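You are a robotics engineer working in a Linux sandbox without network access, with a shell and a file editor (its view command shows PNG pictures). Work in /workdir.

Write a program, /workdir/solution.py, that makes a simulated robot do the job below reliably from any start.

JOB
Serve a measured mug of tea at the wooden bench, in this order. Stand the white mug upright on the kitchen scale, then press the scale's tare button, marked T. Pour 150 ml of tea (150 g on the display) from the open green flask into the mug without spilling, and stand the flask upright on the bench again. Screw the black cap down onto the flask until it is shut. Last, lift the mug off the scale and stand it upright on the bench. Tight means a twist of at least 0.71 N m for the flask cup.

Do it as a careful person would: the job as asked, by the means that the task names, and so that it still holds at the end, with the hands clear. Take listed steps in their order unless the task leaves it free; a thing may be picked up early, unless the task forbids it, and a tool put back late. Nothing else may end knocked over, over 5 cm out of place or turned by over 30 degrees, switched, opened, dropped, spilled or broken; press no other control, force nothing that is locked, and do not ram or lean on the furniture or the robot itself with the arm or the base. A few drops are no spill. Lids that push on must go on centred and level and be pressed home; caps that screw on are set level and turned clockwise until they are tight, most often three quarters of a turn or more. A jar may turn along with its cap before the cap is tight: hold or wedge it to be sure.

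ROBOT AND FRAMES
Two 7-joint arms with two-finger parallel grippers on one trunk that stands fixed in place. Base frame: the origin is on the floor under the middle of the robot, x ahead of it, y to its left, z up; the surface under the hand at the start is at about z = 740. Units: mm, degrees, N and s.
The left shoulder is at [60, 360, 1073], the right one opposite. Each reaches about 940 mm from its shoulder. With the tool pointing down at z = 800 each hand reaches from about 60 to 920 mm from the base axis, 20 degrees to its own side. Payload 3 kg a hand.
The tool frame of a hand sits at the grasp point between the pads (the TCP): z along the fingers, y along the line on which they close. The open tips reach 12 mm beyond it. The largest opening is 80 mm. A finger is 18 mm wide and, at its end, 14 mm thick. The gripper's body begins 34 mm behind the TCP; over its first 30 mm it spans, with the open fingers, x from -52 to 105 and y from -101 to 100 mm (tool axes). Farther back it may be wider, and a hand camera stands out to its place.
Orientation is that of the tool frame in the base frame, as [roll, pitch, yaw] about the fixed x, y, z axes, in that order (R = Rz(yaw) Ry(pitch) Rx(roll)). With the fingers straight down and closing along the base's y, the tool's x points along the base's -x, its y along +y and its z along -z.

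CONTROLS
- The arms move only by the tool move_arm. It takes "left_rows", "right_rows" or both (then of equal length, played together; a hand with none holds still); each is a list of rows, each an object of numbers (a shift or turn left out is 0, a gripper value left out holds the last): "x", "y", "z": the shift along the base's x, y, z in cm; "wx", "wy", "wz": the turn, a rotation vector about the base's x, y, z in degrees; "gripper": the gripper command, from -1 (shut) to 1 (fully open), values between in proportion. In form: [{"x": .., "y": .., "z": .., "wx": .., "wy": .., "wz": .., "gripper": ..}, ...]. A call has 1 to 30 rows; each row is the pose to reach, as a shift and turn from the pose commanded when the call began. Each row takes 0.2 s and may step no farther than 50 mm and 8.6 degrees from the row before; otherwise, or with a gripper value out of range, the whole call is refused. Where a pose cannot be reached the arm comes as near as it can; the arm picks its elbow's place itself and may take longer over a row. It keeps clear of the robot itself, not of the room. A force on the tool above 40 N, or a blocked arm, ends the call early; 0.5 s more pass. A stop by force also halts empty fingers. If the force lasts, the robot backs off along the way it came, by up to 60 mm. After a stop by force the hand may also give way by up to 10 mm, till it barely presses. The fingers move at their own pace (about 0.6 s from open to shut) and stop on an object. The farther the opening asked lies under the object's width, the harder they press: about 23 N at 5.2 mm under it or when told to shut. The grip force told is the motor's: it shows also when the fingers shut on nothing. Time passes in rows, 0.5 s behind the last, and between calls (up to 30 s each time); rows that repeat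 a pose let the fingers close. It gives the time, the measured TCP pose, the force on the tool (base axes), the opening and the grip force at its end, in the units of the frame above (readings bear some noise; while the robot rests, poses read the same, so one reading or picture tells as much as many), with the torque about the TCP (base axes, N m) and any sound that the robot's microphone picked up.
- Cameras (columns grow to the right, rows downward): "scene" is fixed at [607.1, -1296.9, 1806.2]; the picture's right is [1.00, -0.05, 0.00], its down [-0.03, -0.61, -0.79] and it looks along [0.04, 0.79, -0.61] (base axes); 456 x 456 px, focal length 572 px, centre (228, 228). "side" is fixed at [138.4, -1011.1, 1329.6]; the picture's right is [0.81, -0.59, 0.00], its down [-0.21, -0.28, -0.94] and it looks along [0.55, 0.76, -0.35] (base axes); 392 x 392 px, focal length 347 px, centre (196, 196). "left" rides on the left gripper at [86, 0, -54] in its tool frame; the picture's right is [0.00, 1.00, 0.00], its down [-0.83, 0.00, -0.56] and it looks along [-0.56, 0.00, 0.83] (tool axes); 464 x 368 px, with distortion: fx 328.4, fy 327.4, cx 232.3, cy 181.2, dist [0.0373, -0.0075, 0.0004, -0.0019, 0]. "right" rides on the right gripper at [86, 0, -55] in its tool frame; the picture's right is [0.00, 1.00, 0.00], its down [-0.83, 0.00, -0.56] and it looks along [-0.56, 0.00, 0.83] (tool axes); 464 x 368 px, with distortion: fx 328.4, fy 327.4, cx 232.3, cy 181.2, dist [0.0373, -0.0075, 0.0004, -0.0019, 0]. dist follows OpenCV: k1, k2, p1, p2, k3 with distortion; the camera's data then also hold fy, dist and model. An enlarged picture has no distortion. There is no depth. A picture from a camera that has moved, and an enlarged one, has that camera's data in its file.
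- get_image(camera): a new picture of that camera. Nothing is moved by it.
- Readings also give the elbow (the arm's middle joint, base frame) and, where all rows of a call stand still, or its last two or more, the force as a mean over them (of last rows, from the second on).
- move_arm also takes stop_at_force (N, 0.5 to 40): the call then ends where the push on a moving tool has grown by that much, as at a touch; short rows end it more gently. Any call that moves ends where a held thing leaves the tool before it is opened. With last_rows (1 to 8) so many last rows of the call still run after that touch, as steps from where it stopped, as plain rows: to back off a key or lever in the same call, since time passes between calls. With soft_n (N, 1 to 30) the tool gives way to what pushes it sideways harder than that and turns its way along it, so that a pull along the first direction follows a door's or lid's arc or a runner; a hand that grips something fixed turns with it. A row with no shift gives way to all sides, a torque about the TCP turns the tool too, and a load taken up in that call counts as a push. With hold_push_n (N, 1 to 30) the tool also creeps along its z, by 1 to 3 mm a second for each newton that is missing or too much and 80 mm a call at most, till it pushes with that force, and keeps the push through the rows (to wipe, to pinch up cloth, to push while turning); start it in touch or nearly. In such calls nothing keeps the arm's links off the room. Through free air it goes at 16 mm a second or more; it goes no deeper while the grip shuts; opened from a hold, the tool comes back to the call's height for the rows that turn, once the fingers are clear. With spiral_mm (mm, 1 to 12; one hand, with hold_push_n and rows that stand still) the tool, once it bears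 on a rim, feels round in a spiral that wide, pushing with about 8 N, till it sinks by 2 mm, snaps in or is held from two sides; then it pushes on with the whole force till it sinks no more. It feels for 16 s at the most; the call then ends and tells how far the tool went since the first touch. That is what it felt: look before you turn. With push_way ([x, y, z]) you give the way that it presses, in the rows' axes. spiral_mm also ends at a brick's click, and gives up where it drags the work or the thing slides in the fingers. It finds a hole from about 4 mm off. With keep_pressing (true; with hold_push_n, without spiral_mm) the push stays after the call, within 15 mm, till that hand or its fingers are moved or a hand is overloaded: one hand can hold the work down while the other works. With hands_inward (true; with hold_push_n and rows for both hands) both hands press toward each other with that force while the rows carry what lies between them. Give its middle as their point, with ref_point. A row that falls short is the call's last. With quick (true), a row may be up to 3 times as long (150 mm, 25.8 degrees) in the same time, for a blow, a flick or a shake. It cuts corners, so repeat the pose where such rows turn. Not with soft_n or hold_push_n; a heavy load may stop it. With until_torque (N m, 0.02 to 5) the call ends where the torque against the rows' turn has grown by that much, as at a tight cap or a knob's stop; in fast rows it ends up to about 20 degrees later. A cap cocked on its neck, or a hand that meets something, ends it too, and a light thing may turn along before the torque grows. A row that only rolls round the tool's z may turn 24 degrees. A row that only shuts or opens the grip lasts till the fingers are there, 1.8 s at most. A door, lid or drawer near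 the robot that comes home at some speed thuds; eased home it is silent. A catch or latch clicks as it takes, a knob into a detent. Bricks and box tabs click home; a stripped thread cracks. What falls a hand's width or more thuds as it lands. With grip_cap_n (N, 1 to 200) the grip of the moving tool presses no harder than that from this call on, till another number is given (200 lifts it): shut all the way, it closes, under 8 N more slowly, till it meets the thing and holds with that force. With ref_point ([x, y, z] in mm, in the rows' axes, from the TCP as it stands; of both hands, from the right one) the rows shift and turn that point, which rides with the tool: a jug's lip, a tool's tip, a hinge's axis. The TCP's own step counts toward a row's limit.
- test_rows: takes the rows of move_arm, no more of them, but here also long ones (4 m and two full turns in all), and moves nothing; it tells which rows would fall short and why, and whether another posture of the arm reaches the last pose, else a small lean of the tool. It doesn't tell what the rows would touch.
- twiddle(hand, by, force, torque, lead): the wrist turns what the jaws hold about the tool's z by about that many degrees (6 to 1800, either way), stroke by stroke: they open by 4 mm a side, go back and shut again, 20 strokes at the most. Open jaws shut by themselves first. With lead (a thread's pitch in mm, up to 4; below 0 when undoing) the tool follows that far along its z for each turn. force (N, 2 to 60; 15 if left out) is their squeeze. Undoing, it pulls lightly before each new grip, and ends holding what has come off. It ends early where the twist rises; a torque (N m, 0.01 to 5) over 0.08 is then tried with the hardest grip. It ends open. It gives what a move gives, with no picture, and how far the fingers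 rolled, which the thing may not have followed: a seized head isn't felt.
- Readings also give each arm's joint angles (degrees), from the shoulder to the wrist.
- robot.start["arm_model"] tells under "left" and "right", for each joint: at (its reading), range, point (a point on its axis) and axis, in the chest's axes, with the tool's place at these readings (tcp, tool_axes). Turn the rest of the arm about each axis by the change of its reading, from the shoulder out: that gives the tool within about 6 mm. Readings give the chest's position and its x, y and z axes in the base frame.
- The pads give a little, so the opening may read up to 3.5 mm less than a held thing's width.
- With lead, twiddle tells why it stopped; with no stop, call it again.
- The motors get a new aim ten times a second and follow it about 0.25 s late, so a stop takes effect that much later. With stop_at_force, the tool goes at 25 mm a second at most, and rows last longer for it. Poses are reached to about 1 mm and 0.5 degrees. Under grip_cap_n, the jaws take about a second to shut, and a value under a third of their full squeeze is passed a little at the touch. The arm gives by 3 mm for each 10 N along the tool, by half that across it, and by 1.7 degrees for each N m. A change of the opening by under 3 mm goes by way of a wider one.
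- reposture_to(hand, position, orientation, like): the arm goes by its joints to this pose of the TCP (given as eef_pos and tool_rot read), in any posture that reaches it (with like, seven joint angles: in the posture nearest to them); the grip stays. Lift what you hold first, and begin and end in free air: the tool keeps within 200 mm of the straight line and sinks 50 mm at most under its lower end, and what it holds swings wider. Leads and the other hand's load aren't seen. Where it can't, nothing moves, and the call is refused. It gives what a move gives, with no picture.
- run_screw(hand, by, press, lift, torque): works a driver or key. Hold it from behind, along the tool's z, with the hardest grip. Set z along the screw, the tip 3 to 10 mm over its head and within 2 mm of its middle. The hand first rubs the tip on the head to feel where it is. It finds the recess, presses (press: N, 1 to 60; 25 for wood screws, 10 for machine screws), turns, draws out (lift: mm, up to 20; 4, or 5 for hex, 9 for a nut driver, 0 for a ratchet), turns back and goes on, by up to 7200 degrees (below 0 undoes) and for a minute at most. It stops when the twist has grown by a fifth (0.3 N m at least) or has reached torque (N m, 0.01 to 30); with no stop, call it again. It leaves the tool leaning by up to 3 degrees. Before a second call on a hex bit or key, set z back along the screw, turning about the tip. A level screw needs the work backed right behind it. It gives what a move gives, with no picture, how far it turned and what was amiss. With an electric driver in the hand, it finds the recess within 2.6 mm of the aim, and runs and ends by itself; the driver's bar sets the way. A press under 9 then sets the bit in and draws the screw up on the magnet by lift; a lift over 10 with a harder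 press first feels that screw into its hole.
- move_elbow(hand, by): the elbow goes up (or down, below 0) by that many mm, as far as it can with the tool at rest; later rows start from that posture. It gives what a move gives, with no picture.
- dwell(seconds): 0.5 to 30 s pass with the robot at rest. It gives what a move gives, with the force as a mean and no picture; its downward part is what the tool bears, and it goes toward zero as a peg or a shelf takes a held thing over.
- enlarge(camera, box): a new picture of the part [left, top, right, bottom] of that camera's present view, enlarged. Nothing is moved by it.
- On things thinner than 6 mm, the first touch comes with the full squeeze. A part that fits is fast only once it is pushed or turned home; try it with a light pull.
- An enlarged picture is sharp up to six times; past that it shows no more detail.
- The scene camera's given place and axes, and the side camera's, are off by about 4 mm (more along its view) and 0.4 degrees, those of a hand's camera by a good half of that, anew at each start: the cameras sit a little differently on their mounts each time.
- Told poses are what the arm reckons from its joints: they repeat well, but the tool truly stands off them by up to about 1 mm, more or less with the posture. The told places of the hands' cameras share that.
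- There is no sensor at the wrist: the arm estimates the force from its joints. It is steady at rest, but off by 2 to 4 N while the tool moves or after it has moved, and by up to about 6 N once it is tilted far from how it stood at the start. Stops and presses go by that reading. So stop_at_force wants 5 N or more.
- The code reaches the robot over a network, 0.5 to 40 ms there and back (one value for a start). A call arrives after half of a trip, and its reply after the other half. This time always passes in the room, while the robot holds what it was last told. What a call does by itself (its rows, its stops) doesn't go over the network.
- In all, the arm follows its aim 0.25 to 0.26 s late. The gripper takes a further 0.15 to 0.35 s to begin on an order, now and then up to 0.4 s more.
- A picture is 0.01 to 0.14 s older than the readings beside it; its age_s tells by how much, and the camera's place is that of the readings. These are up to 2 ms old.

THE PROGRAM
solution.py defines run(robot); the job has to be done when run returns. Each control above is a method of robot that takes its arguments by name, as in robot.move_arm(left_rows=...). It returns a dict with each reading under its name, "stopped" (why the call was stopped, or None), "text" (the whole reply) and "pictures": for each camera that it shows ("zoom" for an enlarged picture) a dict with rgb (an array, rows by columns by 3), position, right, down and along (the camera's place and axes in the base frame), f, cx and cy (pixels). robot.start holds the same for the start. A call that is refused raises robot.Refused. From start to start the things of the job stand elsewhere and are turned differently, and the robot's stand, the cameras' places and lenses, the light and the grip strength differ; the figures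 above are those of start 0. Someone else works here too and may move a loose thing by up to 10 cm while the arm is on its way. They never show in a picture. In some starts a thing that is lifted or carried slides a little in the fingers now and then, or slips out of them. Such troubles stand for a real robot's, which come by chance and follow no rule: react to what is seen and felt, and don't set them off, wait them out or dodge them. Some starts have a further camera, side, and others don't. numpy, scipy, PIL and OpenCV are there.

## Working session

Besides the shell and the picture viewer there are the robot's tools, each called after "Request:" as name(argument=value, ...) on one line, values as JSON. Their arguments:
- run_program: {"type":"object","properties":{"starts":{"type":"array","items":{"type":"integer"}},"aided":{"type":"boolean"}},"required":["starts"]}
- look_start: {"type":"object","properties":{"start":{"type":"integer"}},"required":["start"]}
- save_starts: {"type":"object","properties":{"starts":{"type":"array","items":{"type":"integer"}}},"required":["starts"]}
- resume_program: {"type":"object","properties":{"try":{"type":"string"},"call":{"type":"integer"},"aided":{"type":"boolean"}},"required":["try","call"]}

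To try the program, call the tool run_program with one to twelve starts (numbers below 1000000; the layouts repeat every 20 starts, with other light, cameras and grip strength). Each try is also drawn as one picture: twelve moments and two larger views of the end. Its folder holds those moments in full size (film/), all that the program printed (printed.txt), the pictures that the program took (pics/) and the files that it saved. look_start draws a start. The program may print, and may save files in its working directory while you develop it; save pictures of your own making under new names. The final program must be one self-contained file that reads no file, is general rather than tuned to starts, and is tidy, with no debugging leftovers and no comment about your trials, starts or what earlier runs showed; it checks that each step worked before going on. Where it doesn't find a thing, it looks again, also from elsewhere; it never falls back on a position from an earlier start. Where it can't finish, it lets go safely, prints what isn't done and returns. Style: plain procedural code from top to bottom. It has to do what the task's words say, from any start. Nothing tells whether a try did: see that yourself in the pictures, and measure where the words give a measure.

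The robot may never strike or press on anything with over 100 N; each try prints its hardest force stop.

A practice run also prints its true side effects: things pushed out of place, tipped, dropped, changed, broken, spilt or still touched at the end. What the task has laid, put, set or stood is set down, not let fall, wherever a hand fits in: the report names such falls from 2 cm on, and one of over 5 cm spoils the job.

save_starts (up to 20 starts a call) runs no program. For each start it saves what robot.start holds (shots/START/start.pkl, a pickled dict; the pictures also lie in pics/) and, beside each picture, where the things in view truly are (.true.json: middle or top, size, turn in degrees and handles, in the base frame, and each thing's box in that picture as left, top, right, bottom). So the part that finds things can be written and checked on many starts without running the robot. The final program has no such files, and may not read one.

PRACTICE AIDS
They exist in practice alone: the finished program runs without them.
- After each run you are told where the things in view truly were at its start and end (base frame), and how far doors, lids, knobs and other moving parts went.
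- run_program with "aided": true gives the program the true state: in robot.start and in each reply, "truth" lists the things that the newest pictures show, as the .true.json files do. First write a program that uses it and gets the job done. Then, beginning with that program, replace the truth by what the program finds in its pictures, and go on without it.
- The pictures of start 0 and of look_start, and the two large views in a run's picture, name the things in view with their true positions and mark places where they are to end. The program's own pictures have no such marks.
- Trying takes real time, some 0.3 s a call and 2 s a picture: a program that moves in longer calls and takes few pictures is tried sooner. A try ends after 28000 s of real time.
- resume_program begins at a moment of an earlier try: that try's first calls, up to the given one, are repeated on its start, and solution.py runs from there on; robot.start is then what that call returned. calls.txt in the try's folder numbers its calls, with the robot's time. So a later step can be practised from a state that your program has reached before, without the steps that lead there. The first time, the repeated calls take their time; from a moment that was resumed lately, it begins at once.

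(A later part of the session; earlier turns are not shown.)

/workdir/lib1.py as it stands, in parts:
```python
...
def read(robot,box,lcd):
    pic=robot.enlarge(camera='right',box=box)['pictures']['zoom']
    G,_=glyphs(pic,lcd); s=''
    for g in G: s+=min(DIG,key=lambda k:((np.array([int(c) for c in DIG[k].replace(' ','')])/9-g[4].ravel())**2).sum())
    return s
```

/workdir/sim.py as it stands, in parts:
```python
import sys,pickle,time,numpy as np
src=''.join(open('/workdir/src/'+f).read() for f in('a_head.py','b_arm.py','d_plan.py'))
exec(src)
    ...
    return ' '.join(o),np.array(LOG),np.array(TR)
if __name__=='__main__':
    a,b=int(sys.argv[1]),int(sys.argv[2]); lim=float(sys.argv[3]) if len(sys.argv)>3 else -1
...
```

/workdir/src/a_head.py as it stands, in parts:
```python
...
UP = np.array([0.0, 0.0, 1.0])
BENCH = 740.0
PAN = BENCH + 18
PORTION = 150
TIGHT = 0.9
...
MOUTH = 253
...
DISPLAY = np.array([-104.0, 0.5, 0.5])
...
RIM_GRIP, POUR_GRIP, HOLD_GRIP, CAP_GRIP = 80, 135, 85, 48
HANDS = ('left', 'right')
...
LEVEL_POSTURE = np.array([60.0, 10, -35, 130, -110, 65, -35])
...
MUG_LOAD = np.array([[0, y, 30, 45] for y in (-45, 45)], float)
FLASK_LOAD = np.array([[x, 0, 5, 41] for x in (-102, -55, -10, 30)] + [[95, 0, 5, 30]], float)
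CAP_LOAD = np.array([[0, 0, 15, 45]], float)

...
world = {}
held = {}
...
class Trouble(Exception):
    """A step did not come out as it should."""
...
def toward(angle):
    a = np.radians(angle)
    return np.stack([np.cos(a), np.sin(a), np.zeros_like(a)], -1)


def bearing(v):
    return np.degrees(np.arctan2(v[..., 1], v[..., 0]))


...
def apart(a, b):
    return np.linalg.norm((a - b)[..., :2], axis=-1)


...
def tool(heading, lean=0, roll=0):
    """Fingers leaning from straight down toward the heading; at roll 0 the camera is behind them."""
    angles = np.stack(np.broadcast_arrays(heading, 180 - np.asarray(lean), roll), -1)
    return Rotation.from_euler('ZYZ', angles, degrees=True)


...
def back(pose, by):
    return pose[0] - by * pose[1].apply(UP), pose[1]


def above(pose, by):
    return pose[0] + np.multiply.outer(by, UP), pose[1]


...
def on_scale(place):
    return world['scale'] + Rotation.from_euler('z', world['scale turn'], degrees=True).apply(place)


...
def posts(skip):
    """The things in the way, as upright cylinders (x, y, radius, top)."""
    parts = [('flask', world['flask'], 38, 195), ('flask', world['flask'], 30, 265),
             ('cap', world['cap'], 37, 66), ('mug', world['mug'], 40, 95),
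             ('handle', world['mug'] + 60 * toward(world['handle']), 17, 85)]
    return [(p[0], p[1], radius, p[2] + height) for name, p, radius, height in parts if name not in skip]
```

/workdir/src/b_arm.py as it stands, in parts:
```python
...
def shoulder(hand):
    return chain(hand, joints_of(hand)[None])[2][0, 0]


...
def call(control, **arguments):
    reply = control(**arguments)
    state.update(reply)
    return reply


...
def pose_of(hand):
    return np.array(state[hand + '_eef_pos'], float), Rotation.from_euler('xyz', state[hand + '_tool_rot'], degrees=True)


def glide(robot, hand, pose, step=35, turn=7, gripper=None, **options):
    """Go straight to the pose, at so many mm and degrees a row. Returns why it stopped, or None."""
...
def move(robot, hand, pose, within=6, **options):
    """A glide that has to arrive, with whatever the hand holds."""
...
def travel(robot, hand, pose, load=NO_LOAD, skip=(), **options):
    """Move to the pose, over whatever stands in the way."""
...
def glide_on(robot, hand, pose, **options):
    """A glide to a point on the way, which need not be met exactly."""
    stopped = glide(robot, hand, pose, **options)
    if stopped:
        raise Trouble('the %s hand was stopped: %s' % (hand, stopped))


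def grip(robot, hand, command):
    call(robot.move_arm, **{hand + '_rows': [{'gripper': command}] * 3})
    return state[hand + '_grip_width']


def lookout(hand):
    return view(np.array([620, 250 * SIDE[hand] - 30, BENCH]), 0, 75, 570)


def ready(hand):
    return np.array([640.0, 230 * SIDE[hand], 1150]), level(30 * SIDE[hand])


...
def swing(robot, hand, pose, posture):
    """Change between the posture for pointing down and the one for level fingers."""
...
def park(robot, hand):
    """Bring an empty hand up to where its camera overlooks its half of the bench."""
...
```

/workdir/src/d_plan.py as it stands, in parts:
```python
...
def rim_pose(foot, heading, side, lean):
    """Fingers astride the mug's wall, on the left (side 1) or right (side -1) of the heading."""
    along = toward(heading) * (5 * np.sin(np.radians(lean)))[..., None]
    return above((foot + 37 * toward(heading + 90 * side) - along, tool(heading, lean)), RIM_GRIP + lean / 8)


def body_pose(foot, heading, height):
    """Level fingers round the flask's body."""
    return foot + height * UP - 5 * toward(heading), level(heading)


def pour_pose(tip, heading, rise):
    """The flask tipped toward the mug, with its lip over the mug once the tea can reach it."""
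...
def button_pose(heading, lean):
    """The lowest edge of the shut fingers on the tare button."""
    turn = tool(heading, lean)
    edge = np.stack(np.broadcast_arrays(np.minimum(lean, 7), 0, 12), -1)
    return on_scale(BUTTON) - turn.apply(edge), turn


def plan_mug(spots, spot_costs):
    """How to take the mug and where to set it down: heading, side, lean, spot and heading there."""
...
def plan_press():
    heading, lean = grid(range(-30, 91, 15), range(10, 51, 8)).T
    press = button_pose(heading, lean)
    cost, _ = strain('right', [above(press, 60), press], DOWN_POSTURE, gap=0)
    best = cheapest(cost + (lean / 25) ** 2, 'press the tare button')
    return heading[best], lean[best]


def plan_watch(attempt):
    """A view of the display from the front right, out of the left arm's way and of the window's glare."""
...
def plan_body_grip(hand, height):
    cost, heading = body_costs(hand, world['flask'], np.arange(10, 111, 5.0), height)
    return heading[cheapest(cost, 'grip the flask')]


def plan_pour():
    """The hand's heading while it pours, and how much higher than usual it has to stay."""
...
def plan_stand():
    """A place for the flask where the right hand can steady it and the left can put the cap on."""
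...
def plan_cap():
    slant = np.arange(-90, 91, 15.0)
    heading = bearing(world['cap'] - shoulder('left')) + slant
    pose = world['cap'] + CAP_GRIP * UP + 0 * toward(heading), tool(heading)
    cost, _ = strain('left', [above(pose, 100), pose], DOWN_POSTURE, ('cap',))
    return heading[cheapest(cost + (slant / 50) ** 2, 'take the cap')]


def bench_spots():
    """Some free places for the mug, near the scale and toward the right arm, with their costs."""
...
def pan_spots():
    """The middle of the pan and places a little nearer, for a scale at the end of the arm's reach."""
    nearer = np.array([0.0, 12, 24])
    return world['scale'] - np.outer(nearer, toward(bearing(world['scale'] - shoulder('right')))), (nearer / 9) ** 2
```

```bash
cd /workdir; sed -i "s/('flask', world\['flask'\], 30, 265)/('flask', world['flask'], 28, MOUTH)/; s/CAP_LOAD = np.array(\[\[0, 0, 15, 45\]\], float)/CAP_LOAD = np.array([[0, 0, 8, 42]], float)/" src/a_head.py
(OMP_NUM_THREADS=1 nohup python sim.py 20 170 14 > sim1.txt 2>&1 &)
cat > src/e_job.py <<'E'

# ---------------------------------------------------------------- handling

def take(robot, hand, name, pose, widths):
    """Ease the open fingers round the thing and shut them; the opening tells whether it is there."""
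    if glide(robot, hand, pose, step=5, stop_at_force=8) and np.linalg.norm(pose_of(hand)[0] - pose[0]) > 4:
        raise Trouble('the fingers met the %s on their way in' % name)
    width = grip(robot, hand, -1)
    if not widths[0] < width < widths[1]:
        raise Trouble('the grip on the %s is %.0f mm wide' % (name, width))


def lift(robot, hand, name, pose, by):
    held[hand] = name, pose
    move(robot, hand, above(pose, by), step=12)


def set_down(robot, hand, pose):
    """Lower the load until it stands, let go and draw the fingers clear."""
    height = np.inf
    while height - pose_of(hand)[0][2] > 4 and pose_of(hand)[0][2] > pose[0][2] + 3:
        height = pose_of(hand)[0][2]
        if not glide(robot, hand, above(pose, -10), step=4, stop_at_force=6):
            raise Trouble('nothing bears the ' + held[hand][0])
    let_go(robot, hand)


def let_go(robot, hand):
    astride = state[hand + '_grip_width'] < 40
    grip(robot, hand, -0.1 if astride else 1)
    held.pop(hand, None)
    glide_on(robot, hand, back(pose_of(hand), 80), step=14)


def carry_mug(robot, spots):
    """Pinch the mug's wall with the right hand and stand the mug on the best of the spots."""
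    heading, side, lean, goal, goal_heading = plan_mug(*spots)
    travel(robot, 'right', back(rim_pose(world['mug'], heading, side, lean), 85), gripper=1)
    confirm(robot, 'right', 'mug')
    pinch, put = rim_pose(world['mug'], heading, side, lean), rim_pose(goal, goal_heading, side, lean)
    move(robot, 'right', back(pinch, 40), step=15, gripper=-0.1)
    take(robot, 'right', 'mug', pinch, (2, 12))
    lift(robot, 'right', 'mug', pinch, PAN + 25 - world['mug'][2])
    move(robot, 'right', above(put, PAN + 25 - goal[2]), step=18, turn=4, within=1.5)
    set_down(robot, 'right', put)
    world['mug'], world['handle'] = goal, world['handle'] + goal_heading - heading
    grip(robot, 'right', 1)
    confirm(robot, 'right', 'mug')


def grip_flask(robot, hand, height):
    """Close level fingers round the standing flask, looking again as they near it."""
    heading = plan_body_grip(hand, height)
    swing(robot, hand, ready(hand), LEVEL_POSTURE)
    travel(robot, hand, back(body_pose(world['flask'], heading, height), 100), gripper=1)
    confirm(robot, hand, 'flask')
    move(robot, hand, back(body_pose(world['flask'], heading, height), 55), step=15, within=1)
    confirm(robot, hand, 'flask')
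    pose = body_pose(world['flask'], heading, height)
    move(robot, hand, back(pose, 45), within=0.6)
    take(robot, hand, 'flask', pose, (70, 78))
    return pose


def stand_flask(robot):
    foot, heading = plan_stand()
    pose = body_pose(foot, heading, POUR_GRIP)
    travel(robot, 'left', above(pose, 45), FLASK_LOAD, ('flask',), step=18, turn=3)
    set_down(robot, 'left', pose)
    world['flask'] = foot
    confirm(robot, 'left', 'flask')
    park(robot, 'left')


def watch_display(robot):
    """Aim the right camera at the display and return what it shows."""
    for attempt in range(3):
        travel(robot, 'right', plan_watch(attempt), gripper=1)
        grams = read_display(robot)
        if grams is not None:
            return grams
    raise Trouble('the display cannot be read')


def steady_reading(robot):
    grams = None
    for _ in range(6):
        call(robot.dwell, seconds=0.5)
        before, grams = grams, read_display(robot)
        if grams is not None and grams == before:
            return grams
    raise Trouble('the display does not settle')


def run_tea(robot, heading, rise, tip, grams):
    """Tip the flask so that the flow eases off toward the portion. Returns the last tip."""
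    clock, rate, unread, start = state['clock'], 0.0, 0, grams
    while grams + 1.5 * rate < PORTION - 0.5:
        wanted = np.clip((PORTION - grams) / 4 - 2, 2.5, 12)
        step = 0.35 * (np.sqrt(wanted) - np.sqrt(rate)) + 0.02 * wanted
        tip += 1.8 if grams <= start < 5 else np.clip(step, -1.5, 1)
        if tip > 110:
            raise Trouble('the flask is empty at %d g' % grams)
        move(robot, 'left', pour_pose(tip, heading, rise), step=15)
        reading = read_display(robot)
        unread = unread + 1 if reading is None else 0
        if unread > 1:
            break
        if reading is not None:
            rate = 0.3 * rate + 0.7 * max(reading - grams, 0) / (state['clock'] - clock)
            grams, clock = reading, state['clock']
    return tip


def screw_on(robot, seat):
    """Lower the cap over the neck and turn it clockwise until it is tight."""
    glide(robot, 'left', above(seat, -6), step=4, stop_at_force=7)
    if pose_of('left')[0][2] > seat[0][2] + 25:
        call(robot.move_arm, left_rows=[{}] * 4, hold_push_n=10, spiral_mm=5)
    call(robot.move_arm, left_rows=[{}] * 6, hold_push_n=10)
    if pose_of('left')[0][2] > seat[0][2] + 12 or state['left_grip_width'] < 60:
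        raise Trouble('the cap does not go over the neck')
    call(robot.move_arm, left_rows=[{'wz': 8.0 * k} for k in range(1, 6)], hold_push_n=8)
    call(robot.move_arm, left_rows=[{'wz': -8.0 * k} for k in range(1, 21)], hold_push_n=8, until_torque=TIGHT)
    held.pop('left')
    world['cap'] = world['flask'] + (MOUTH - 54) * UP
    tighten(robot)


def tighten(robot):
    """Turn the cap on until the twist rises, then grip it afresh and feel that it holds that twist."""
    for _ in range(3):
        reply = call(robot.twiddle, hand='left', by=720, force=23, torque=TIGHT, lead=3)
        print('TW', reply['stopped'], reply['fingers rolled'])
        grip(robot, 'left', -1)
        slack, twists = state['left_torque'][2], []
        while len(twists) < 6 and max(twists, default=0) < TIGHT:
            call(robot.move_arm, left_rows=[{'wz': -1.0}, {'wz': -1.0}])
            twists.append(state['left_torque'][2] - slack)
        print('TQ', slack, twists)
        grip(robot, 'left', 1)
        if max(twists) >= TIGHT:
            return
    raise Trouble('the cap does not get tight')


# ---------------------------------------------------------------- the steps

def mug_on_scale(robot):
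    if not is_on_pan():
        carry_mug(robot, pan_spots())
    grams = watch_display(robot)
    if grams < 50 or not is_on_pan():
        raise Trouble('the scale does not bear the mug')


def tare(robot):
    confirm(robot, 'right', 'scale')
    heading, lean = plan_press()
    press = button_pose(heading, lean)
    travel(robot, 'right', above(press, 40), gripper=-1)
    move(robot, 'right', above(press, 12), step=10, within=1)
    glide(robot, 'right', above(press, -7), step=2, stop_at_force=6)
    move(robot, 'right', above(press, 60))
    watch_display(robot)
    if abs(steady_reading(robot)) > 1:
        raise Trouble('the display is not at zero')
    park(robot, 'right')


def pour(robot):
    survey(robot)
    lift(robot, 'left', 'flask', grip_flask(robot, 'left', POUR_GRIP), 45)
    heading, rise = plan_pour()
    move(robot, 'left', above(pose_of('left'), rise))
    move(robot, 'left', pour_pose(0, heading, rise), step=18, turn=3)
    world['flask'] = pose_of('left')[0] - POUR_GRIP * UP
    grams = watch_display(robot)
    confirm(robot, 'right', 'mug')
    tip = 56
    try:
        for angle in (20, 40, tip):
            move(robot, 'left', pour_pose(angle, heading, rise), step=15, turn=4)
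        for _ in range(5):
            if grams >= PORTION - 2:
                break
            tip = run_tea(robot, heading, rise, tip, grams) - 1
            move(robot, 'left', pour_pose(tip - 6, heading, rise), turn=8)
            grams = steady_reading(robot)
            print('POURED', grams, tip)
    finally:
        for angle in (50, 25, 0):
            glide(robot, 'left', pour_pose(angle, heading, rise), step=15, turn=4)
    world['tea'] = steady_reading(robot)
    park(robot, 'right')
    stand_flask(robot)
    if world['tea'] < PORTION - 2:
        raise Trouble('the mug holds %d g' % world['tea'])


def close_flask(robot):
    survey(robot)
    grip_flask(robot, 'right', HOLD_GRIP)
    turn = tool(bearing(world['flask'] - shoulder('left')))
    travel(robot, 'left', (world['flask'] + (MOUTH + 70) * UP, turn), gripper=1)
    confirm(robot, 'left', 'mouth')
    heading = plan_cap()
    travel(robot, 'left', (world['cap'] + (66 + 70) * UP, tool(heading)))
    confirm(robot, 'left', 'cap')
    pose = world['cap'] + CAP_GRIP * UP, tool(heading)
    move(robot, 'left', above(pose, 40), step=15, within=0.5)
    take(robot, 'left', 'cap', pose, (64, 77))
    see(robot, 'left')
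    lift(robot, 'left', 'cap', pose, 30)
    seat = world['flask'] + (MOUTH - 50 + CAP_GRIP) * UP, turn
    travel(robot, 'left', above(seat, 75), CAP_LOAD, ('cap',), step=22, within=0.5)
    see(robot, 'left')
    screw_on(robot, seat)
    let_go(robot, 'left')
    see(robot, 'left')
    let_go(robot, 'right')
    see(robot, 'right')
    park(robot, 'left')
    park(robot, 'right')


def mug_on_bench(robot):
    survey(robot)
    if world['mug'][2] > BENCH:
        carry_mug(robot, bench_spots())
    park(robot, 'right')


def clear_hands(robot):
    """Set down what the hands hold where it was taken, and bring them up."""
    for hand in HANDS:
        if hand in held and state[hand + '_grip_width'] > 2:
            name, home = held[hand]
            load = {'mug': MUG_LOAD, 'flask': FLASK_LOAD, 'cap': CAP_LOAD}[name]
            glide_on(robot, hand, above(pose_of(hand), 70 if name == 'cap' else 15), step=12)
            travel(robot, hand, above(home, 45), load, (name, 'handle'), step=18, turn=4)
            set_down(robot, hand, home)
        elif pose_of(hand)[0][2] < BENCH + 300:
            let_go(robot, hand)
        held.pop(hand, None)
    for hand in HANDS:
        park(robot, hand)


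def run(robot):
    state.update(robot.start)
    steps = [(first_look, 'find the things'), (mug_on_scale, 'stand the mug on the scale'), (tare, 'tare the scale'),
             (pour, 'pour the tea'), (close_flask, 'screw the cap on'), (mug_on_bench, 'stand the mug on the bench')]
    for number, (step, aim) in enumerate(steps):
        for attempt in range(4):
            try:
                if attempt:
                    clear_hands(robot)
                    survey(robot)
                step(robot)
                break
            except (Trouble, robot.Refused) as trouble:
                print('While trying to %s: %s.' % (aim, trouble))
        else:
            try:
                clear_hands(robot)
            except (Trouble, robot.Refused) as trouble:
                print('While letting go: %s.' % trouble)
            print('Not done: %s.' % '; '.join(aim for _, aim in steps[number:]))
            return
    print('Done: %d g of tea served, flask shut.' % world['tea'])
E
cat > src/c_fake.py <<'E'

# ---- temporary perception from truth
import pickle
exec(r'''
__LIB__
''', _L := {})
TRUTH = {}
def see(robot, camera):
    r = robot.get_image(camera=camera)
    return r['pictures'][camera]
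def true_foot(name):
    key = {'mug': 'mug', 'flask': 'vacuum flask', 'mouth': 'vacuum flask', 'cap': 'flask cup'}[name]
    t = TRUTH[key]; p = np.array(t['centre'], float)
    if name == 'mug':
        p -= 19 * toward(t['yaw']); p[2] = PAN if p[2] > 797 else BENCH; world['handle'] = t['yaw']
    elif name == 'cap':
        p[2] -= 33
    else:
        p[2] = BENCH
    return p
def survey(robot):
    for c in ('scene', 'left', 'right'): see(robot, c)
    for n in ('mug', 'flask', 'cap'): world[n] = true_foot(n)
    world['scale'] = np.array(TRUTH['kitchen scale pan']['top'], float); world['scale turn'] = 0
    b = np.array(TRUTH['side bench'].get('top', TRUTH['side bench'].get('centre')))[:2]; world['bench'] = b - [280, 580], b + [280, 580]
def first_look(robot):
    for h in HANDS: glide_on(robot, h, lookout(h))
    survey(robot)
def confirm(robot, hand, name):
    see(robot, hand)
    if name == 'scale': return
    k = 'flask' if name == 'mouth' else name
    p = true_foot(name); d = apart(p, world[k]); world[k] = p
    if d > 15: raise Trouble('the %s has been moved by %d' % (name, d))
def is_on_pan():
    return apart(world['mug'], world['scale']) < 34
def read_display(robot):
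    p, R = pose_of('right'); pic = dict(position=p + R.apply([86, 0, -55]), right=R.apply([0, 1, 0]), down=R.apply([-.83, 0, -.56]), along=R.apply([-.56, 0, .83]), f=328.4, cx=232, cy=181)
    c = _L['px'](pic, on_scale(DISPLAY))
    s = _L['read'](robot, [int(c[0] - 60), int(c[1] - 48), int(c[0] + 60), int(c[1] + 48)], on_scale(DISPLAY))
    LOGF.write('   read %r tip %.1f t %.1f\n' % (s, np.degrees(np.arccos(pose_of('left')[1].as_matrix()[2, 0])), state['clock']))
    return int(s[:-1]) if s[-1:] == 'g' and s[:-1].isdigit() else None
E
cat > src/z_dbg.py <<'E'

# ================= development wrapper
import pickle, sys as _sys, time as _time
LOGF = open('log.txt', 'w'); TRUTH = globals().get('TRUTH', {}); _PICS = []; _LAST = {}
_KEY = {'mug': 'mug', 'flask': 'vacuum flask', 'cap': 'flask cup'}
class _Spy:
    def __init__(s, r): s._r = r; s.start = r.start; s.Refused = r.Refused; s.n = 0; s.note(r.start)
    def note(s, r):
        T = {t['name']: t for t in r.get('truth', [])}; TRUTH.update(T); return T
    def __getattr__(s, name):
        f = getattr(s._r, name)
        def g(**kw):
            fr = _sys._getframe(1); st = []
            while fr and fr.f_code.co_name not in ('_run', 'run'):
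                if fr.f_code.co_name not in ('call', 'glide', 'glide_on', 'see', 'g', '<lambda>', '<listcomp>', '<dictcomp>'): st.append(fr.f_code.co_name)
                fr = fr.f_back
            r = f(**kw); s.n += 1; T = s.note(r); where = '/'.join(st[::-1])
            if name in ('get_image', 'enlarge'):
                _PICS.append(dict(n=s.n, cam=kw['camera'], kind=name, where=where, truth=T, world=dict(world), shift=dict(lens_shift), held=list(held),
                                  state={k: v for k, v in state.items() if k.startswith(HANDS)}))
                if name == 'get_image': LOGF.write('%d pic %s %s\n' % (s.n, kw['camera'], where))
            else:
                h = kw.get('hand') or ('left' if 'left_rows' in kw else 'right'); fm = lambda v: ','.join('%.0f' % a for a in v)
                line = '%d %.0fs %s %s p=%s F=%s w=%.1f q=%s' % (s.n, r['clock'], where, h[0], fm(r[h + '_eef_pos']), fm(r[h + '_wrist_force']), r[h + '_grip_width'], fm(r[h + '_joint angles']))
                if h in held and _KEY[held[h][0]] in T:
                    t = T[_KEY[held[h][0]]]; R = Rotation.from_euler('xyz', r[h + '_tool_rot'], degrees=True)
                    line += ' IN=%s tilt=%s' % (fm(R.inv().apply(np.array(t['centre']) - r[h + '_eef_pos'])), t.get('tilt'))
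                for k, v in r.items():
                    if v and (k in ('stopped', 'heard') or not (k.startswith(('left_', 'right_', 'chest')) or 'joints allow' in k or k in ('text', 'clock', 'truth', 'pictures'))): line += ' [%s: %s]' % (k, str(v)[:150])
                LOGF.write(line + '\n')
            for k, n in list(_KEY.items()) + [('scale', 'kitchen scale pan')]:
                if n in T:
                    p = np.array(T[n].get('centre', T[n].get('top')), float)
                    if k in _LAST and k not in [v[0] for v in held.values()] and np.linalg.norm(p - _LAST[k]) > 4: LOGF.write('   JUMP %s %s -> %s yaw %s tilt %s\n' % (k, _LAST[k], p, T[n].get('yaw'), T[n].get('tilt')))
                    _LAST[k] = p
            LOGF.flush(); return r
        return g
_run = run
def run(robot):
    import builtins
    def pr(*a):
        builtins.print(*a); LOGF.write('PRINT ' + ' '.join(map(str, a)) + '\n')
    globals()['print'] = pr
    try: _run(_Spy(robot))
    finally: pickle.dump(_PICS, open('pics.pkl', 'wb')); LOGF.close()
E
cat > build.sh <<'E'
cd /workdir
case $1 in
 fake) python - <<'P'
s=''.join(open('src/'+f).read() for f in('a_head.py','b_arm.py','c_fake.py','d_plan.py','e_job.py','z_dbg.py'))
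open('solution.py','w').write(s.replace('__LIB__',open('lib1.py').read().replace("if __name__=='__main__':","if 0:")))
P
;;
 dbg) cat src/a_head.py src/b_arm.py src/c_see.py src/d_plan.py src/e_job.py src/z_dbg.py > solution.py;;
 *) cat src/a_head.py src/b_arm.py src/c_see.py src/d_plan.py src/e_job.py > solution.py;;
esac
python -m py_compile solution.py && wc -l solution.py
E
sh build.sh fake; grep -n "__main__\|if 0" solution.py
```

```text
948 solution.py
```

Request:
run_program(starts=[20], aided=true)

```text
start 20: the program ran to its end; ended at 256 s after 227 calls; force stops 0; side effects: none; picture: runs/010_start20/film.png
truly, at the start (base frame, mm): mug middle [518.0, -269.0, 787.0], turned -147.0 degrees; kitchen scale pan top [798.0, -2.0, 758.0], turned -90.0 degrees; kitchen scale tare button middle [694.0, -57.0, 759.0], slid to -0.0 (shut 0.0, open 2.0); vacuum flask middle [779.0, 238.0, 866.0], turned 141.0 degrees; side bench top [740.0, 0.0, 740.0], turned 90.0 degrees; flask cup middle [620.0, 300.0, 773.0], turned 90.0 degrees
truly, at the end (base frame, mm): mug middle [750.0, -253.0, 787.0], turned -119.0 degrees; kitchen scale pan top [798.0, -2.0, 758.0], turned -90.0 degrees; kitchen scale tare button middle [694.0, -57.0, 759.0], slid to -0.0 (shut 0.0, open 2.0); vacuum flask middle [577.0, 81.0, 866.0], turned 138.0 degrees; side bench top [740.0, 0.0, 740.0], turned 90.0 degrees; flask cup middle [577.0, 81.0, 972.0], turned 92.0 degrees
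truly, parts that move: kitchen scale tare button slides from 0 (shut) to 2 (open) mm: -0 at the start, -0 to 1.4 on the way, -0 at the end
POURED 146 83.8018759715053
POURED 161 84.00867315256423
TW the twist at the wrist rose to the torque asked for 204.0
TQ -0.07 [0.26, 0.47000000000000003, 0.72, 1.07]
Done: 161 g of tea served, flask shut.
```

```bash
cd /workdir; cut -c1-170 runs/010_start20/log.txt | grep -v " pic " | awk '/read/{printf "%s@%s ", $2,$4; next} /run_tea/{next} {print}' | sed 's/ F=[^ ]*//' | cut -c1-600; cat sim1.txt
```

```text
1 2s first_look l p=536,219,1212 w=80.0 q=4,1,10,94,4,103,15
2 3s first_look r p=536,-280,1213 w=80.0 q=5,-1,4,97,3,103,8
6 7s mug_on_scale/carry_mug/travel r p=523,-220,1025 w=80.0 q=7,-12,11,141,-3,41,28
7 8s mug_on_scale/carry_mug/travel/move r p=524,-219,904 w=80.0 q=6,3,11,146,-12,22,35
9 10s mug_on_scale/carry_mug/move r p=531,-222,861 w=35.5 q=7,11,8,145,-20,16,41
10 12s mug_on_scale/carry_mug/take r p=538,-222,821 w=35.5 q=10,18,4,142,-26,11,46
11 14s mug_on_scale/carry_mug/take/grip r p=538,-222,821 w=5.9 q=10,18,3,142,-26,12,46
12 15s mug_on_scale/carry_mug/lift/move r p=538,-222,864 w=5.9 q=6,11,9,144,-18,17,40 IN=19,-47,32 tilt=2
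13 19s mug_on_scale/carry_mug/move r p=767,19,865 w=5.9 q=12,60,25,62,-20,54,-21 IN=19,-48,32 tilt=2
14 22s mug_on_scale/carry_mug/set_down r p=767,18,840 w=5.9 q=13,62,24,63,-21,51,-21 IN=19,-48,31 tilt=1 [stopped: stopped in row 9 (right hand): the force on th
15 23s mug_on_scale/carry_mug/set_down/let_go/grip r p=767,18,840 w=35.9 q=12,62,24,62,-20,51,-21 IN=19,-46,32 tilt=0
16 25s mug_on_scale/carry_mug/set_down/let_go r p=759,6,919 w=35.9 q=10,52,26,69,-18,55,-21
17 26s mug_on_scale/carry_mug/grip r p=759,6,918 w=79.6 q=10,52,26,68,-18,55,-22
19 29s mug_on_scale/watch_display/travel/move r p=592,-103,1011 w=79.6 q=-4,10,30,117,-5,50,-16
'300g'@71.2 22 32s tare/travel r p=699,-57,854 w=0.0 q=15,40,12,96,-20,37,40
23 33s tare/travel/move r p=698,-58,814 w=0.0 q=15,44,12,96,-23,33,42
24 34s tare/move r p=698,-57,787 w=0.0 q=15,48,11,94,-24,31,42
25 37s tare r p=699,-56,772 w=0.0 q=16,50,11,93,-24,30,42 [stopped: stopped in row 10 (right hand): the force on the tool changed by as much as was asked; the com
26 38s tare/move r p=698,-58,832 w=0.0 q=14,42,13,97,-22,34,40
27 40s tare/watch_display/travel/move r p=592,-104,1012 w=80.0 q=-6,11,32,117,-6,50,-15
'0g'@71.2 41s@r '0g'@71.2 42s@r '0g'@71.2 33 45s tare/park/travel/move r p=536,-280,1212 w=80.0 q=-14,-1,22,97,3,103,8
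37 48s pour/grip_flask/swing l p=640,230,1150 w=80.0 q=55,-4,-29,133,-114,66,-46
38 50s pour/grip_flask/travel l p=688,186,915 w=80.0 q=54,37,-26,118,-108,65,-21
39 51s pour/grip_flask/travel/move l p=689,185,876 w=80.0 q=54,42,-26,115,-107,65,-18
41 52s pour/grip_flask/move l p=727,207,874 w=80.0 q=50,45,-27,110,-110,61,-18
42 53s pour/grip_flask/move l p=727,208,876 w=80.0 q=50,45,-27,110,-110,61,-18
44 54s pour/grip_flask/move l p=736,212,875 w=80.0 q=49,46,-27,108,-110,61,-18
45 56s pour/grip_flask/take l p=775,236,875 w=80.0 q=45,50,-28,102,-112,56,-19
46 58s pour/grip_flask/take/grip l p=775,236,875 w=73.3 q=45,50,-28,102,-112,56,-19
47 59s pour/lift/move l p=775,236,920 w=73.3 q=46,44,-29,104,-113,56,-22 IN=-8,1,4 tilt=0
48 60s pour/move l p=775,235,920 w=73.3 q=46,44,-29,104,-113,56,-22 IN=-8,0,4 tilt=0
49 62s pour/move l p=742,145,920 w=73.3 q=52,41,-27,109,-121,56,-18 IN=-8,0,4 tilt=0
50 64s pour/watch_display/travel/move r p=591,-104,1011 w=80.0 q=-4,10,30,117,-5,50,-16
'0g'@0.0 53 66s pour/move l p=744,140,925 w=73.3 q=54,41,-29,108,-120,55,-37 IN=-8,0,4 tilt=20
54 68s pour/move l p=747,131,912 w=73.3 q=55,44,-31,106,-118,54,-57 IN=-8,0,5 tilt=40
55 69s pour/move l p=750,121,893 w=73.3 q=56,48,-31,103,-116,54,-73 IN=-8,1,4 tilt=56
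'0g'@57.8 '0g'@59.6 '0g'@61.5 '0g'@63.0 '0g'@65.4 '0g'@66.7 '0g'@68.6 '0g'@70.2 '0g'@72.4 '0g'@74.0 '0g'@75.5 '0g'@77.7 '0g'@79.5 '0g'@81.2 '11g'@83.1 '37g'@83.2 '54g'@82.9 '61g'@82.8 '66g'@82.8 '71g'@83.8 '82g'@83.7 '88g'@84.1 '97g'@84.5 '108g'@84.6 '117g'@84.6 '121g'@84.3 '124g'@84.3 '127g'@84.3 '129g'@84.3 '132g'@84.4 '134g'@84.4 '136g'@84.1 '136g'@84.5 '137g'@84.6 '140g'@85.0 '1gg'@84.9 '147g'@84.9 130 98s pour/move l p=748,126,885 w=73.3 q=58,50,-34,103,-114,52,-93 IN=-7,1,5 tilt=78
99s@r '146g'@77.6 100s@r '146g'@77.6 PRINT POURED 146 83.8018759715053
'146g'@84.6 '156g'@85.0 139 102s pour/move l p=749,126,884 w=73.3 q=58,50,-34,103,-115,52,-93 IN=-8,1,5 tilt=78
103s@r '161g'@77.9 104s@r '161g'@78.0 PRINT POURED 161 84.00867315256423
144 106s pour l p=750,123,900 w=73.3 q=56,47,-32,104,-116,54,-67 IN=-8,0,4 tilt=50
145 108s pour l p=745,138,924 w=73.3 q=54,42,-30,108,-119,54,-43 IN=-8,1,4 tilt=25
146 110s pour l p=742,144,921 w=73.3 q=52,41,-27,109,-121,56,-18 IN=-9,1,5 tilt=0
111s@r '161g'@0.2 112s@r '161g'@0.2 151 114s pour/park/travel/move r p=535,-280,1212 w=80.0 q=-12,-2,20,97,3,103,8
152 118s pour/stand_flask/travel/move l p=575,79,920 w=73.3 q=67,25,-24,135,-125,68,-12 IN=-8,1,5 tilt=0
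153 121s pour/stand_flask/set_down l p=575,79,875 w=73.3 q=66,33,-22,132,-124,71,-7 IN=-8,1,5 tilt=0 [stopped: stopped in row 13 (left hand): the force on the t
154 122s pour/stand_flask/set_down/let_go/grip l p=574,80,875 w=80.0 q=66,33,-22,132,-124,71,-7 IN=-9,1,5 tilt=0
155 124s pour/stand_flask/set_down/let_go l p=495,70,875 w=80.0 q=71,28,-18,141,-116,77,-7
157 126s pour/stand_flask/park/travel l p=496,71,1034 w=80.0 q=70,-1,-20,148,-119,73,-28
158 128s pour/stand_flask/park/travel/move l p=639,230,1151 w=80.0 q=56,-4,-29,133,-114,67,-46
159 131s pour/stand_flask/park/swing l p=536,220,1213 w=80.0 q=46,1,-32,94,5,103,14
163 135s close_flask/grip_flask/swing r p=640,-230,1150 w=80.0 q=55,-4,-28,133,-114,66,-46
164 138s close_flask/grip_flask/travel r p=475,79,946 w=80.0 q=74,25,-12,128,-112,74,-23
165 139s close_flask/grip_flask/travel/move r p=475,79,824 w=80.0 q=74,43,-11,120,-112,77,-13
167 140s close_flask/grip_flask/move r p=521,79,826 w=80.0 q=71,45,-13,116,-115,73,-14
169 141s close_flask/grip_flask/move r p=530,79,824 w=80.0 q=70,46,-13,115,-116,72,-14
170 142s close_flask/grip_flask/move r p=530,79,825 w=80.0 q=70,45,-13,115,-116,72,-14
171 144s close_flask/grip_flask/take r p=575,79,825 w=80.0 q=67,48,-15,109,-118,69,-15
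172 146s close_flask/grip_flask/take/grip r p=575,79,825 w=74.5 q=67,48,-15,109,-118,69,-15
173 148s close_flask/travel/move l p=580,79,1064 w=80.0 q=51,9,-24,110,4,63,-2
175 150s close_flask/travel l p=619,300,1035 w=80.0 q=38,5,-32,119,4,57,-2
176 152s close_flask/travel/move l p=621,300,877 w=80.0 q=36,22,-30,124,18,38,-12
178 153s close_flask/move l p=619,299,827 w=80.0 q=33,28,-26,124,22,32,-15
179 154s close_flask/move l p=621,300,829 w=80.0 q=33,28,-26,123,22,33,-16
180 154s close_flask/move l p=620,301,827 w=80.0 q=33,28,-26,124,22,32,-15
181 157s close_flask/take l p=619,299,788 w=80.0 q=32,34,-24,122,27,29,-18
182 159s close_flask/take/grip l p=620,300,788 w=72.9 q=32,34,-24,122,27,29,-18
184 160s close_flask/lift/move l p=620,300,818 w=72.9 q=33,30,-26,123,24,32,-16 IN=-0,-0,16 tilt=0
185 163s close_flask/travel l p=620,300,1099 w=72.9 q=39,2,-33,113,1,66,-1 IN=-0,-1,15 tilt=0
186 166s close_flask/travel l p=580,79,1097 w=72.9 q=47,7,-20,106,2,67,-1 IN=0,-0,16 tilt=0
187 167s close_flask/travel/move l p=580,79,1066 w=72.9 q=53,8,-26,109,4,63,-3 IN=-0,-1,15 tilt=0
189 172s close_flask/screw_on l p=580,79,991 w=72.9 q=51,13,-24,115,7,53,-4 IN=-0,-0,15 tilt=0 [stopped: stopped in row 21 (left hand): the force on the tool ch
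190 173s close_flask/screw_on l p=580,79,991 w=72.9 q=51,13,-24,115,7,53,-4 IN=0,-0,15 tilt=0
191 175s close_flask/screw_on l p=580,79,991 w=72.9 q=54,14,-27,115,7,53,32 IN=3,-1,15 tilt=0
192 180s close_flask/screw_on l p=578,78,990 w=72.9 q=35,12,-7,115,2,53,-121 IN=2,0,15 tilt=1
193 204s close_flask/screw_on/tighten l p=579,80,988 w=80.0 q=28,12,0,115,-0,53,-88 [stopped: the twist at the wrist rose to the torque asked for] [fingers roll
PRINT TW the twist at the wrist rose to the torque asked for 204.0
194 205s close_flask/screw_on/tighten/grip l p=579,80,988 w=71.8 q=28,12,0,115,-0,53,-88
195 206s close_flask/screw_on/tighten l p=579,80,988 w=71.8 q=28,12,0,115,-0,52,-89
196 207s close_flask/screw_on/tighten l p=579,80,988 w=71.8 q=28,12,0,115,-0,52,-89
197 208s close_flask/screw_on/tighten l p=579,80,988 w=71.8 q=28,12,0,115,-0,52,-90
198 209s close_flask/screw_on/tighten l p=579,80,988 w=71.8 q=28,12,0,115,-0,52,-90
PRINT TQ -0.07 [0.26, 0.47000000000000003, 0.72, 1.07]
199 210s close_flask/screw_on/tighten/grip l p=579,80,988 w=80.0 q=28,12,0,115,-0,52,-92
200 211s close_flask/let_go/grip l p=579,80,988 w=80.0 q=28,12,0,115,-0,52,-92
201 213s close_flask/let_go l p=579,79,1068 w=80.0 q=28,8,1,110,-0,63,-92
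203 214s close_flask/let_go/grip r p=575,79,824 w=80.0 q=67,48,-14,109,-118,69,-15
204 216s close_flask/let_go r p=494,79,825 w=80.0 q=72,44,-11,118,-113,75,-14
206 220s close_flask/park/travel/move l p=536,220,1213 w=80.0 q=21,1,-7,94,5,103,15
207 222s close_flask/park/travel r p=495,79,1025 w=80.0 q=72,15,-13,129,-113,70,-32
208 225s close_flask/park/travel/move r p=640,-230,1150 w=80.0 q=53,-4,-26,133,-114,66,-46
209 228s close_flask/park/swing r p=536,-280,1213 w=80.0 q=24,-1,-15,97,2,104,9
213 234s mug_on_bench/carry_mug/travel/move r p=757,15,923 w=80.0 q=28,49,-1,68,5,54,-21
215 235s mug_on_bench/carry_mug/move r p=763,20,878 w=35.5 q=28,54,-1,66,5,50,-21
216 238s mug_on_bench/carry_mug/take r p=769,25,846 w=35.5 q=28,59,-1,62,5,49,-21
217 239s mug_on_bench/carry_mug/take/grip r p=771,24,847 w=4.7 q=29,59,-1,62,5,48,-21
218 240s mug_on_bench/carry_mug/lift/move r p=763,26,854 w=4.7 q=28,58,-0,63,5,51,-21 IN=18,-49,40 tilt=3
219 241s mug_on_bench/carry_mug/lift/move r p=768,24,867 w=4.7 q=29,57,-1,62,4,51,-20 IN=18,-48,40 tilt=2
220 244s mug_on_bench/carry_mug/move r p=753,-204,865 w=4.7 q=24,39,-12,97,11,35,-4 IN=18,-49,40 tilt=2
221 247s mug_on_bench/carry_mug/set_down r p=753,-204,830 w=4.7 q=23,42,-11,97,12,32,-4 IN=18,-49,40 tilt=2 [stopped: stopped in row 11 (right hand): the force o
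222 248s mug_on_bench/carry_mug/set_down r p=753,-204,830 w=4.7 q=23,43,-11,96,12,32,-3 IN=18,-49,40 tilt=1 [stopped: stopped in row 3 (right hand): the force on
223 249s mug_on_bench/carry_mug/set_down/let_go/grip r p=753,-204,830 w=35.9 q=22,43,-11,97,12,32,-4 IN=19,-48,40 tilt=0
224 251s mug_on_bench/carry_mug/set_down/let_go r p=739,-207,908 w=35.9 q=24,32,-12,101,10,37,-3
225 253s mug_on_bench/carry_mug/grip r p=739,-207,909 w=80.0 q=24,32,-12,101,10,37,-3
227 256s mug_on_bench/park/travel/move r p=536,-279,1212 w=80.0 q=24,-1,-16,97,2,103,9
PRINT Done: 161 g of tea served, flask shut.
35 mug 11/-1/0/0/25 T 60/10 g 40 p 18/40 gap 60 S 580,80/6 h 0 c -14 off 25/-1/0/680,-280/7 | 1 1 0 0 21 0 15 1 5 3 | 0 1 0 0 0 0 0 0 0 1 5 5 0 1 | 6.8s
     {'bench': [790, -100], 'pan': [675, -63], 'mug': [644, -449], 'handle': 63, 'flask': [602, 290], 'cap': [670, 200]}
65 mug -22/1/0/0/63 T 0/10 g 50 p 6/25 gap 105 S 540,-20/-3 h -4 c -2 off 38/1/0/760,-360/0 | 1 1 1 0 18 1 3 1 1 3 | 0 1 0 0 0 0 0 0 0 1 0 2 0 1 | 6.7s
     {'bench': [690, -100], 'pan': [750, -131], 'mug': [682, -388], 'handle': -164, 'flask': [549, 374], 'cap': [570, 200]}
72 mug 23/1/0/0/27 T 60/10 g 10 p 0/25 gap 51 S 580,-160/-9 h -18 c -14 off 7/1/0/760,-280/-38 | 0 1 0 21 19 0 6 1 0 6 | 0 1 0 0 15 0 0 5 0 1 0 2 0 1 | 6.1s
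     {'bench': [790, -100], 'pan': [731, -10], 'mug': [729, -325], 'handle': 3, 'flask': [877, 110], 'cap': [670, 200]}
76 mug 12/-1/0/0/27 T 60/10 g 20 p 18/0 gap 66 S 680,160/17 h 4 c -31 off 7/-1/0/680,-280/7 | 1 1 0 4 0 0 3 1 67 3 | 0 1 0 0 0 0 0 0 0 1 10 11 0 1 | 6.9s
     {'bench': [540, -50], 'pan': [666, -41], 'mug': [639, -234], 'handle': 120, 'flask': [666, 127], 'cap': [420, 250]}
79 mug -28/1/0/0/58 T 0/10 g 10 p 18/0 gap 58 S 600,160/14 h 3 c 0 off 48/1/0/680,-240/10 | 2 1 0 125 3 0 2 1 0 3 | 0 1 0 0 115 0 0 0 0 1 0 2 0 1 | 8.0s
     {'bench': [790, 50], 'pan': [670, -26], 'mug': [796, -216], 'handle': -164, 'flask': [852, 77], 'cap': [670, 350]}
90 mug -1/1/0/0/25 T 60/10 g 45 p 24/25 gap 44 S 580,120/10 h 2 c -5 off 25/1/0/760,-280/6 | 1 1 0 0 17 0 4 1 0 3 | 0 1 0 0 0 0 0 0 0 1 0 2 0 1 | 6.8s
     {'bench': [790, 0], 'pan': [726, -35], 'mug': [586, -375], 'handle': -48, 'flask': [572, 362], 'cap': [670, 300]}
91 mug -17/1/0/0/27 T 0/10 g 55 p 24/25 gap 43 S 540,120/23 h 4 c -6 off 7/1/0/680,-280/7 | 1 1 0 1 17 0 3 1 1 3 | 0 1 0 0 0 0 0 0 0 1 0 2 0 1 | 6.3s
     {'bench': [740, 0], 'pan': [670, -43], 'mug': [623, -337], 'handle': -84, 'flask': [527, 370], 'cap': [620, 300]}
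117 mug -25/1/10/0/51 T 0/10 g 40 p 24/25 gap 56 S 620,0/2 h -7 c 0 off 61/1/10/760,-280/6 | 3 1 0 0 14 0 2 1 0 4 | 0 1 0 0 0 0 0 0 0 1 0 2 0 1 | 6.0s
     {'bench': [790, -100], 'pan': [838, -52], 'mug': [565, -226], 'handle': -157, 'flask': [579, 145], 'cap': [670, 200]}
121 mug 2/1/0/0/27 T 0/10 g 40 p 18/0 gap 67 S 680,140/15 h -1 c -96 off 47/1/0/680,-280/7 | 0 1 0 0 0 0 2 1 53 3 | 0 1 0 0 0 0 0 0 0 1 1 8 0 1 | 7.4s
     {'bench': [690, 0], 'pan': [686, -37], 'mug': [745, -328], 'handle': -41, 'flask': [686, 219], 'cap': [570, 300]}
122 mug -7/-1/28/11/7 T 60/18 g 50 p 18/40 gap 61 S 660,0/4 h -9 c -60 off 2/-1/28/760,-240/9 | 8 2 0 1 25 0 3 1 5 10 | 0 1 0 0 0 0 0 0 0 1 0 2 0 1 | 8.2s
     {'bench': [740, -100], 'pan': [886, -16], 'mug': [698, -438], 'handle': 124, 'flask': [513, 238], 'cap': [620, 200]}
129 mug 31/-1/20/0/0 T 0/10 g 40 p 18/40 gap 79 S 680,40/7 h -7 c -70 off -5/-1/20/720,-360/0 | 4 1 1 0 25 1 3 1 3 6 | 0 1 0 0 0 0 0 0 0 1 0 2 0 1 | 9.1s
     {'bench': [790, -50], 'pan': [894, -150], 'mug': [567, -259], 'handle': 156, 'flask': [620, 384], 'cap': [670, 250]}
139 mug -2/1/0/0/13 T 0/10 g 50 p 18/40 gap 79 S 660,20/5 h -7 c 33 off 33/1/0/760,-400/-3 | 1 1 1 1 25 1 2 1 1 3 | 0 1 0 0 0 0 0 0 0 1 0 2 0 1 | 5.6s
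     {'bench': [740, -50], 'pan': [784, -180], 'mug': [532, -209], 'handle': -97, 'flask': [530, 378], 'cap': [620, 250]}
140 mug 2/-1/0/0/29 T 0/10 g 45 p 24/40 gap 34 S 580,-160/-9 h -18 c -14 off 49/-1/0/760,-240/39 | 1 1 0 0 24 1 5 1 0 8 | 0 1 0 0 0 0 0 3 0 1 0 2 0 1 | 6.3s
     {'bench': [790, -100], 'pan': [699, -4], 'mug': [563, -340], 'handle': 21, 'flask': [586, 271], 'cap': [670, 200]}
141 mug 21/-1/0/0/2 T 60/10 g 40 p 24/40 gap 55 S 620,20/3 h -5 c -5 off -2/-1/0/720,-400/-3 | 1 1 1 0 22 1 2 1 0 3 | 0 1 0 0 0 0 0 0 0 1 0 2 0 1 | 7.0s
     {'bench': [790, 0], 'pan': [710, -157], 'mug': [629, -347], 'handle': 159, 'flask': [604, 393], 'cap': [670, 300]}
149 mug -4/1/0/0/26 T 60/10 g 45 p 24/25 gap 43 S 580,-200/-12 h -22 c -14 off -13/1/0/760,-320/-41 | 1 1 0 1 14 0 8 1 0 7 | 0 1 0 0 1 0 0 0 0 1 0 3 1 1 | 6.2s
     {'bench': [790, -100], 'pan': [710, -41], 'mug': [556, -224], 'handle': -54, 'flask': [867, 220], 'cap': [670, 200]}
153 mug -1/1/20/0/10 T 0/10 g 35 p 12/40 gap 101 S 680,60/9 h -5 c 9 off 10/1/20/760,-440/-6 | 3 1 1 1 78 1 3 1 1 5 | 0 1 0 0 0 0 0 1 0 1 0 2 0 1 | 6.6s
     {'bench': [790, 0], 'pan': [894, -208], 'mug': [575, -184], 'handle': -43, 'flask': [900, 59], 'cap': [670, 300]}
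162 mug -3/1/0/0/24 T 0/10 g 10 p 24/12 gap 51 S 520,60/16 h 2 c -15 off 24/1/0/680,-320/3 | 1 1 0 230 7 0 10 1 1 3 | 0 1 0 0 203 0 0 0 0 1 0 2 0 1 | 6.9s
     {'bench': [740, -100], 'pan': [677, -75], 'mug': [686, -402], 'handle': -104, 'flask': [825, -43], 'cap': [620, 200]}
166 mug 31/-1/0/0/11 T 60/10 g 40 p 18/40 gap 52 S 580,-160/-9 h -18 c -14 off -13/1/0/760,-240/-35 | 1 1 0 0 25 0 5 1 0 7 | 0 1 0 0 0 0 0 4 0 1 0 2 0 1 | 6.4s
     {'bench': [790, -100], 'pan': [743, -13], 'mug': [675, -234], 'handle': 159, 'flask': [671, 383], 'cap': [670, 200]}
167 mug 20/-1/10/0/19 T 0/10 g 40 p 18/40 gap 73 S 600,0/1 h -6 c -14 off -20/-1/0/760,-320/3 | 2 1 1 0 25 1 2 1 0 4 | 0 1 0 0 0 0 0 0 0 1 0 2 0 1 | 7.3s
     {'bench': [790, -100], 'pan': [824, -89], 'mug': [651, -354], 'handle': 110, 'flask': [606, 309], 'cap': [670, 200]}
```

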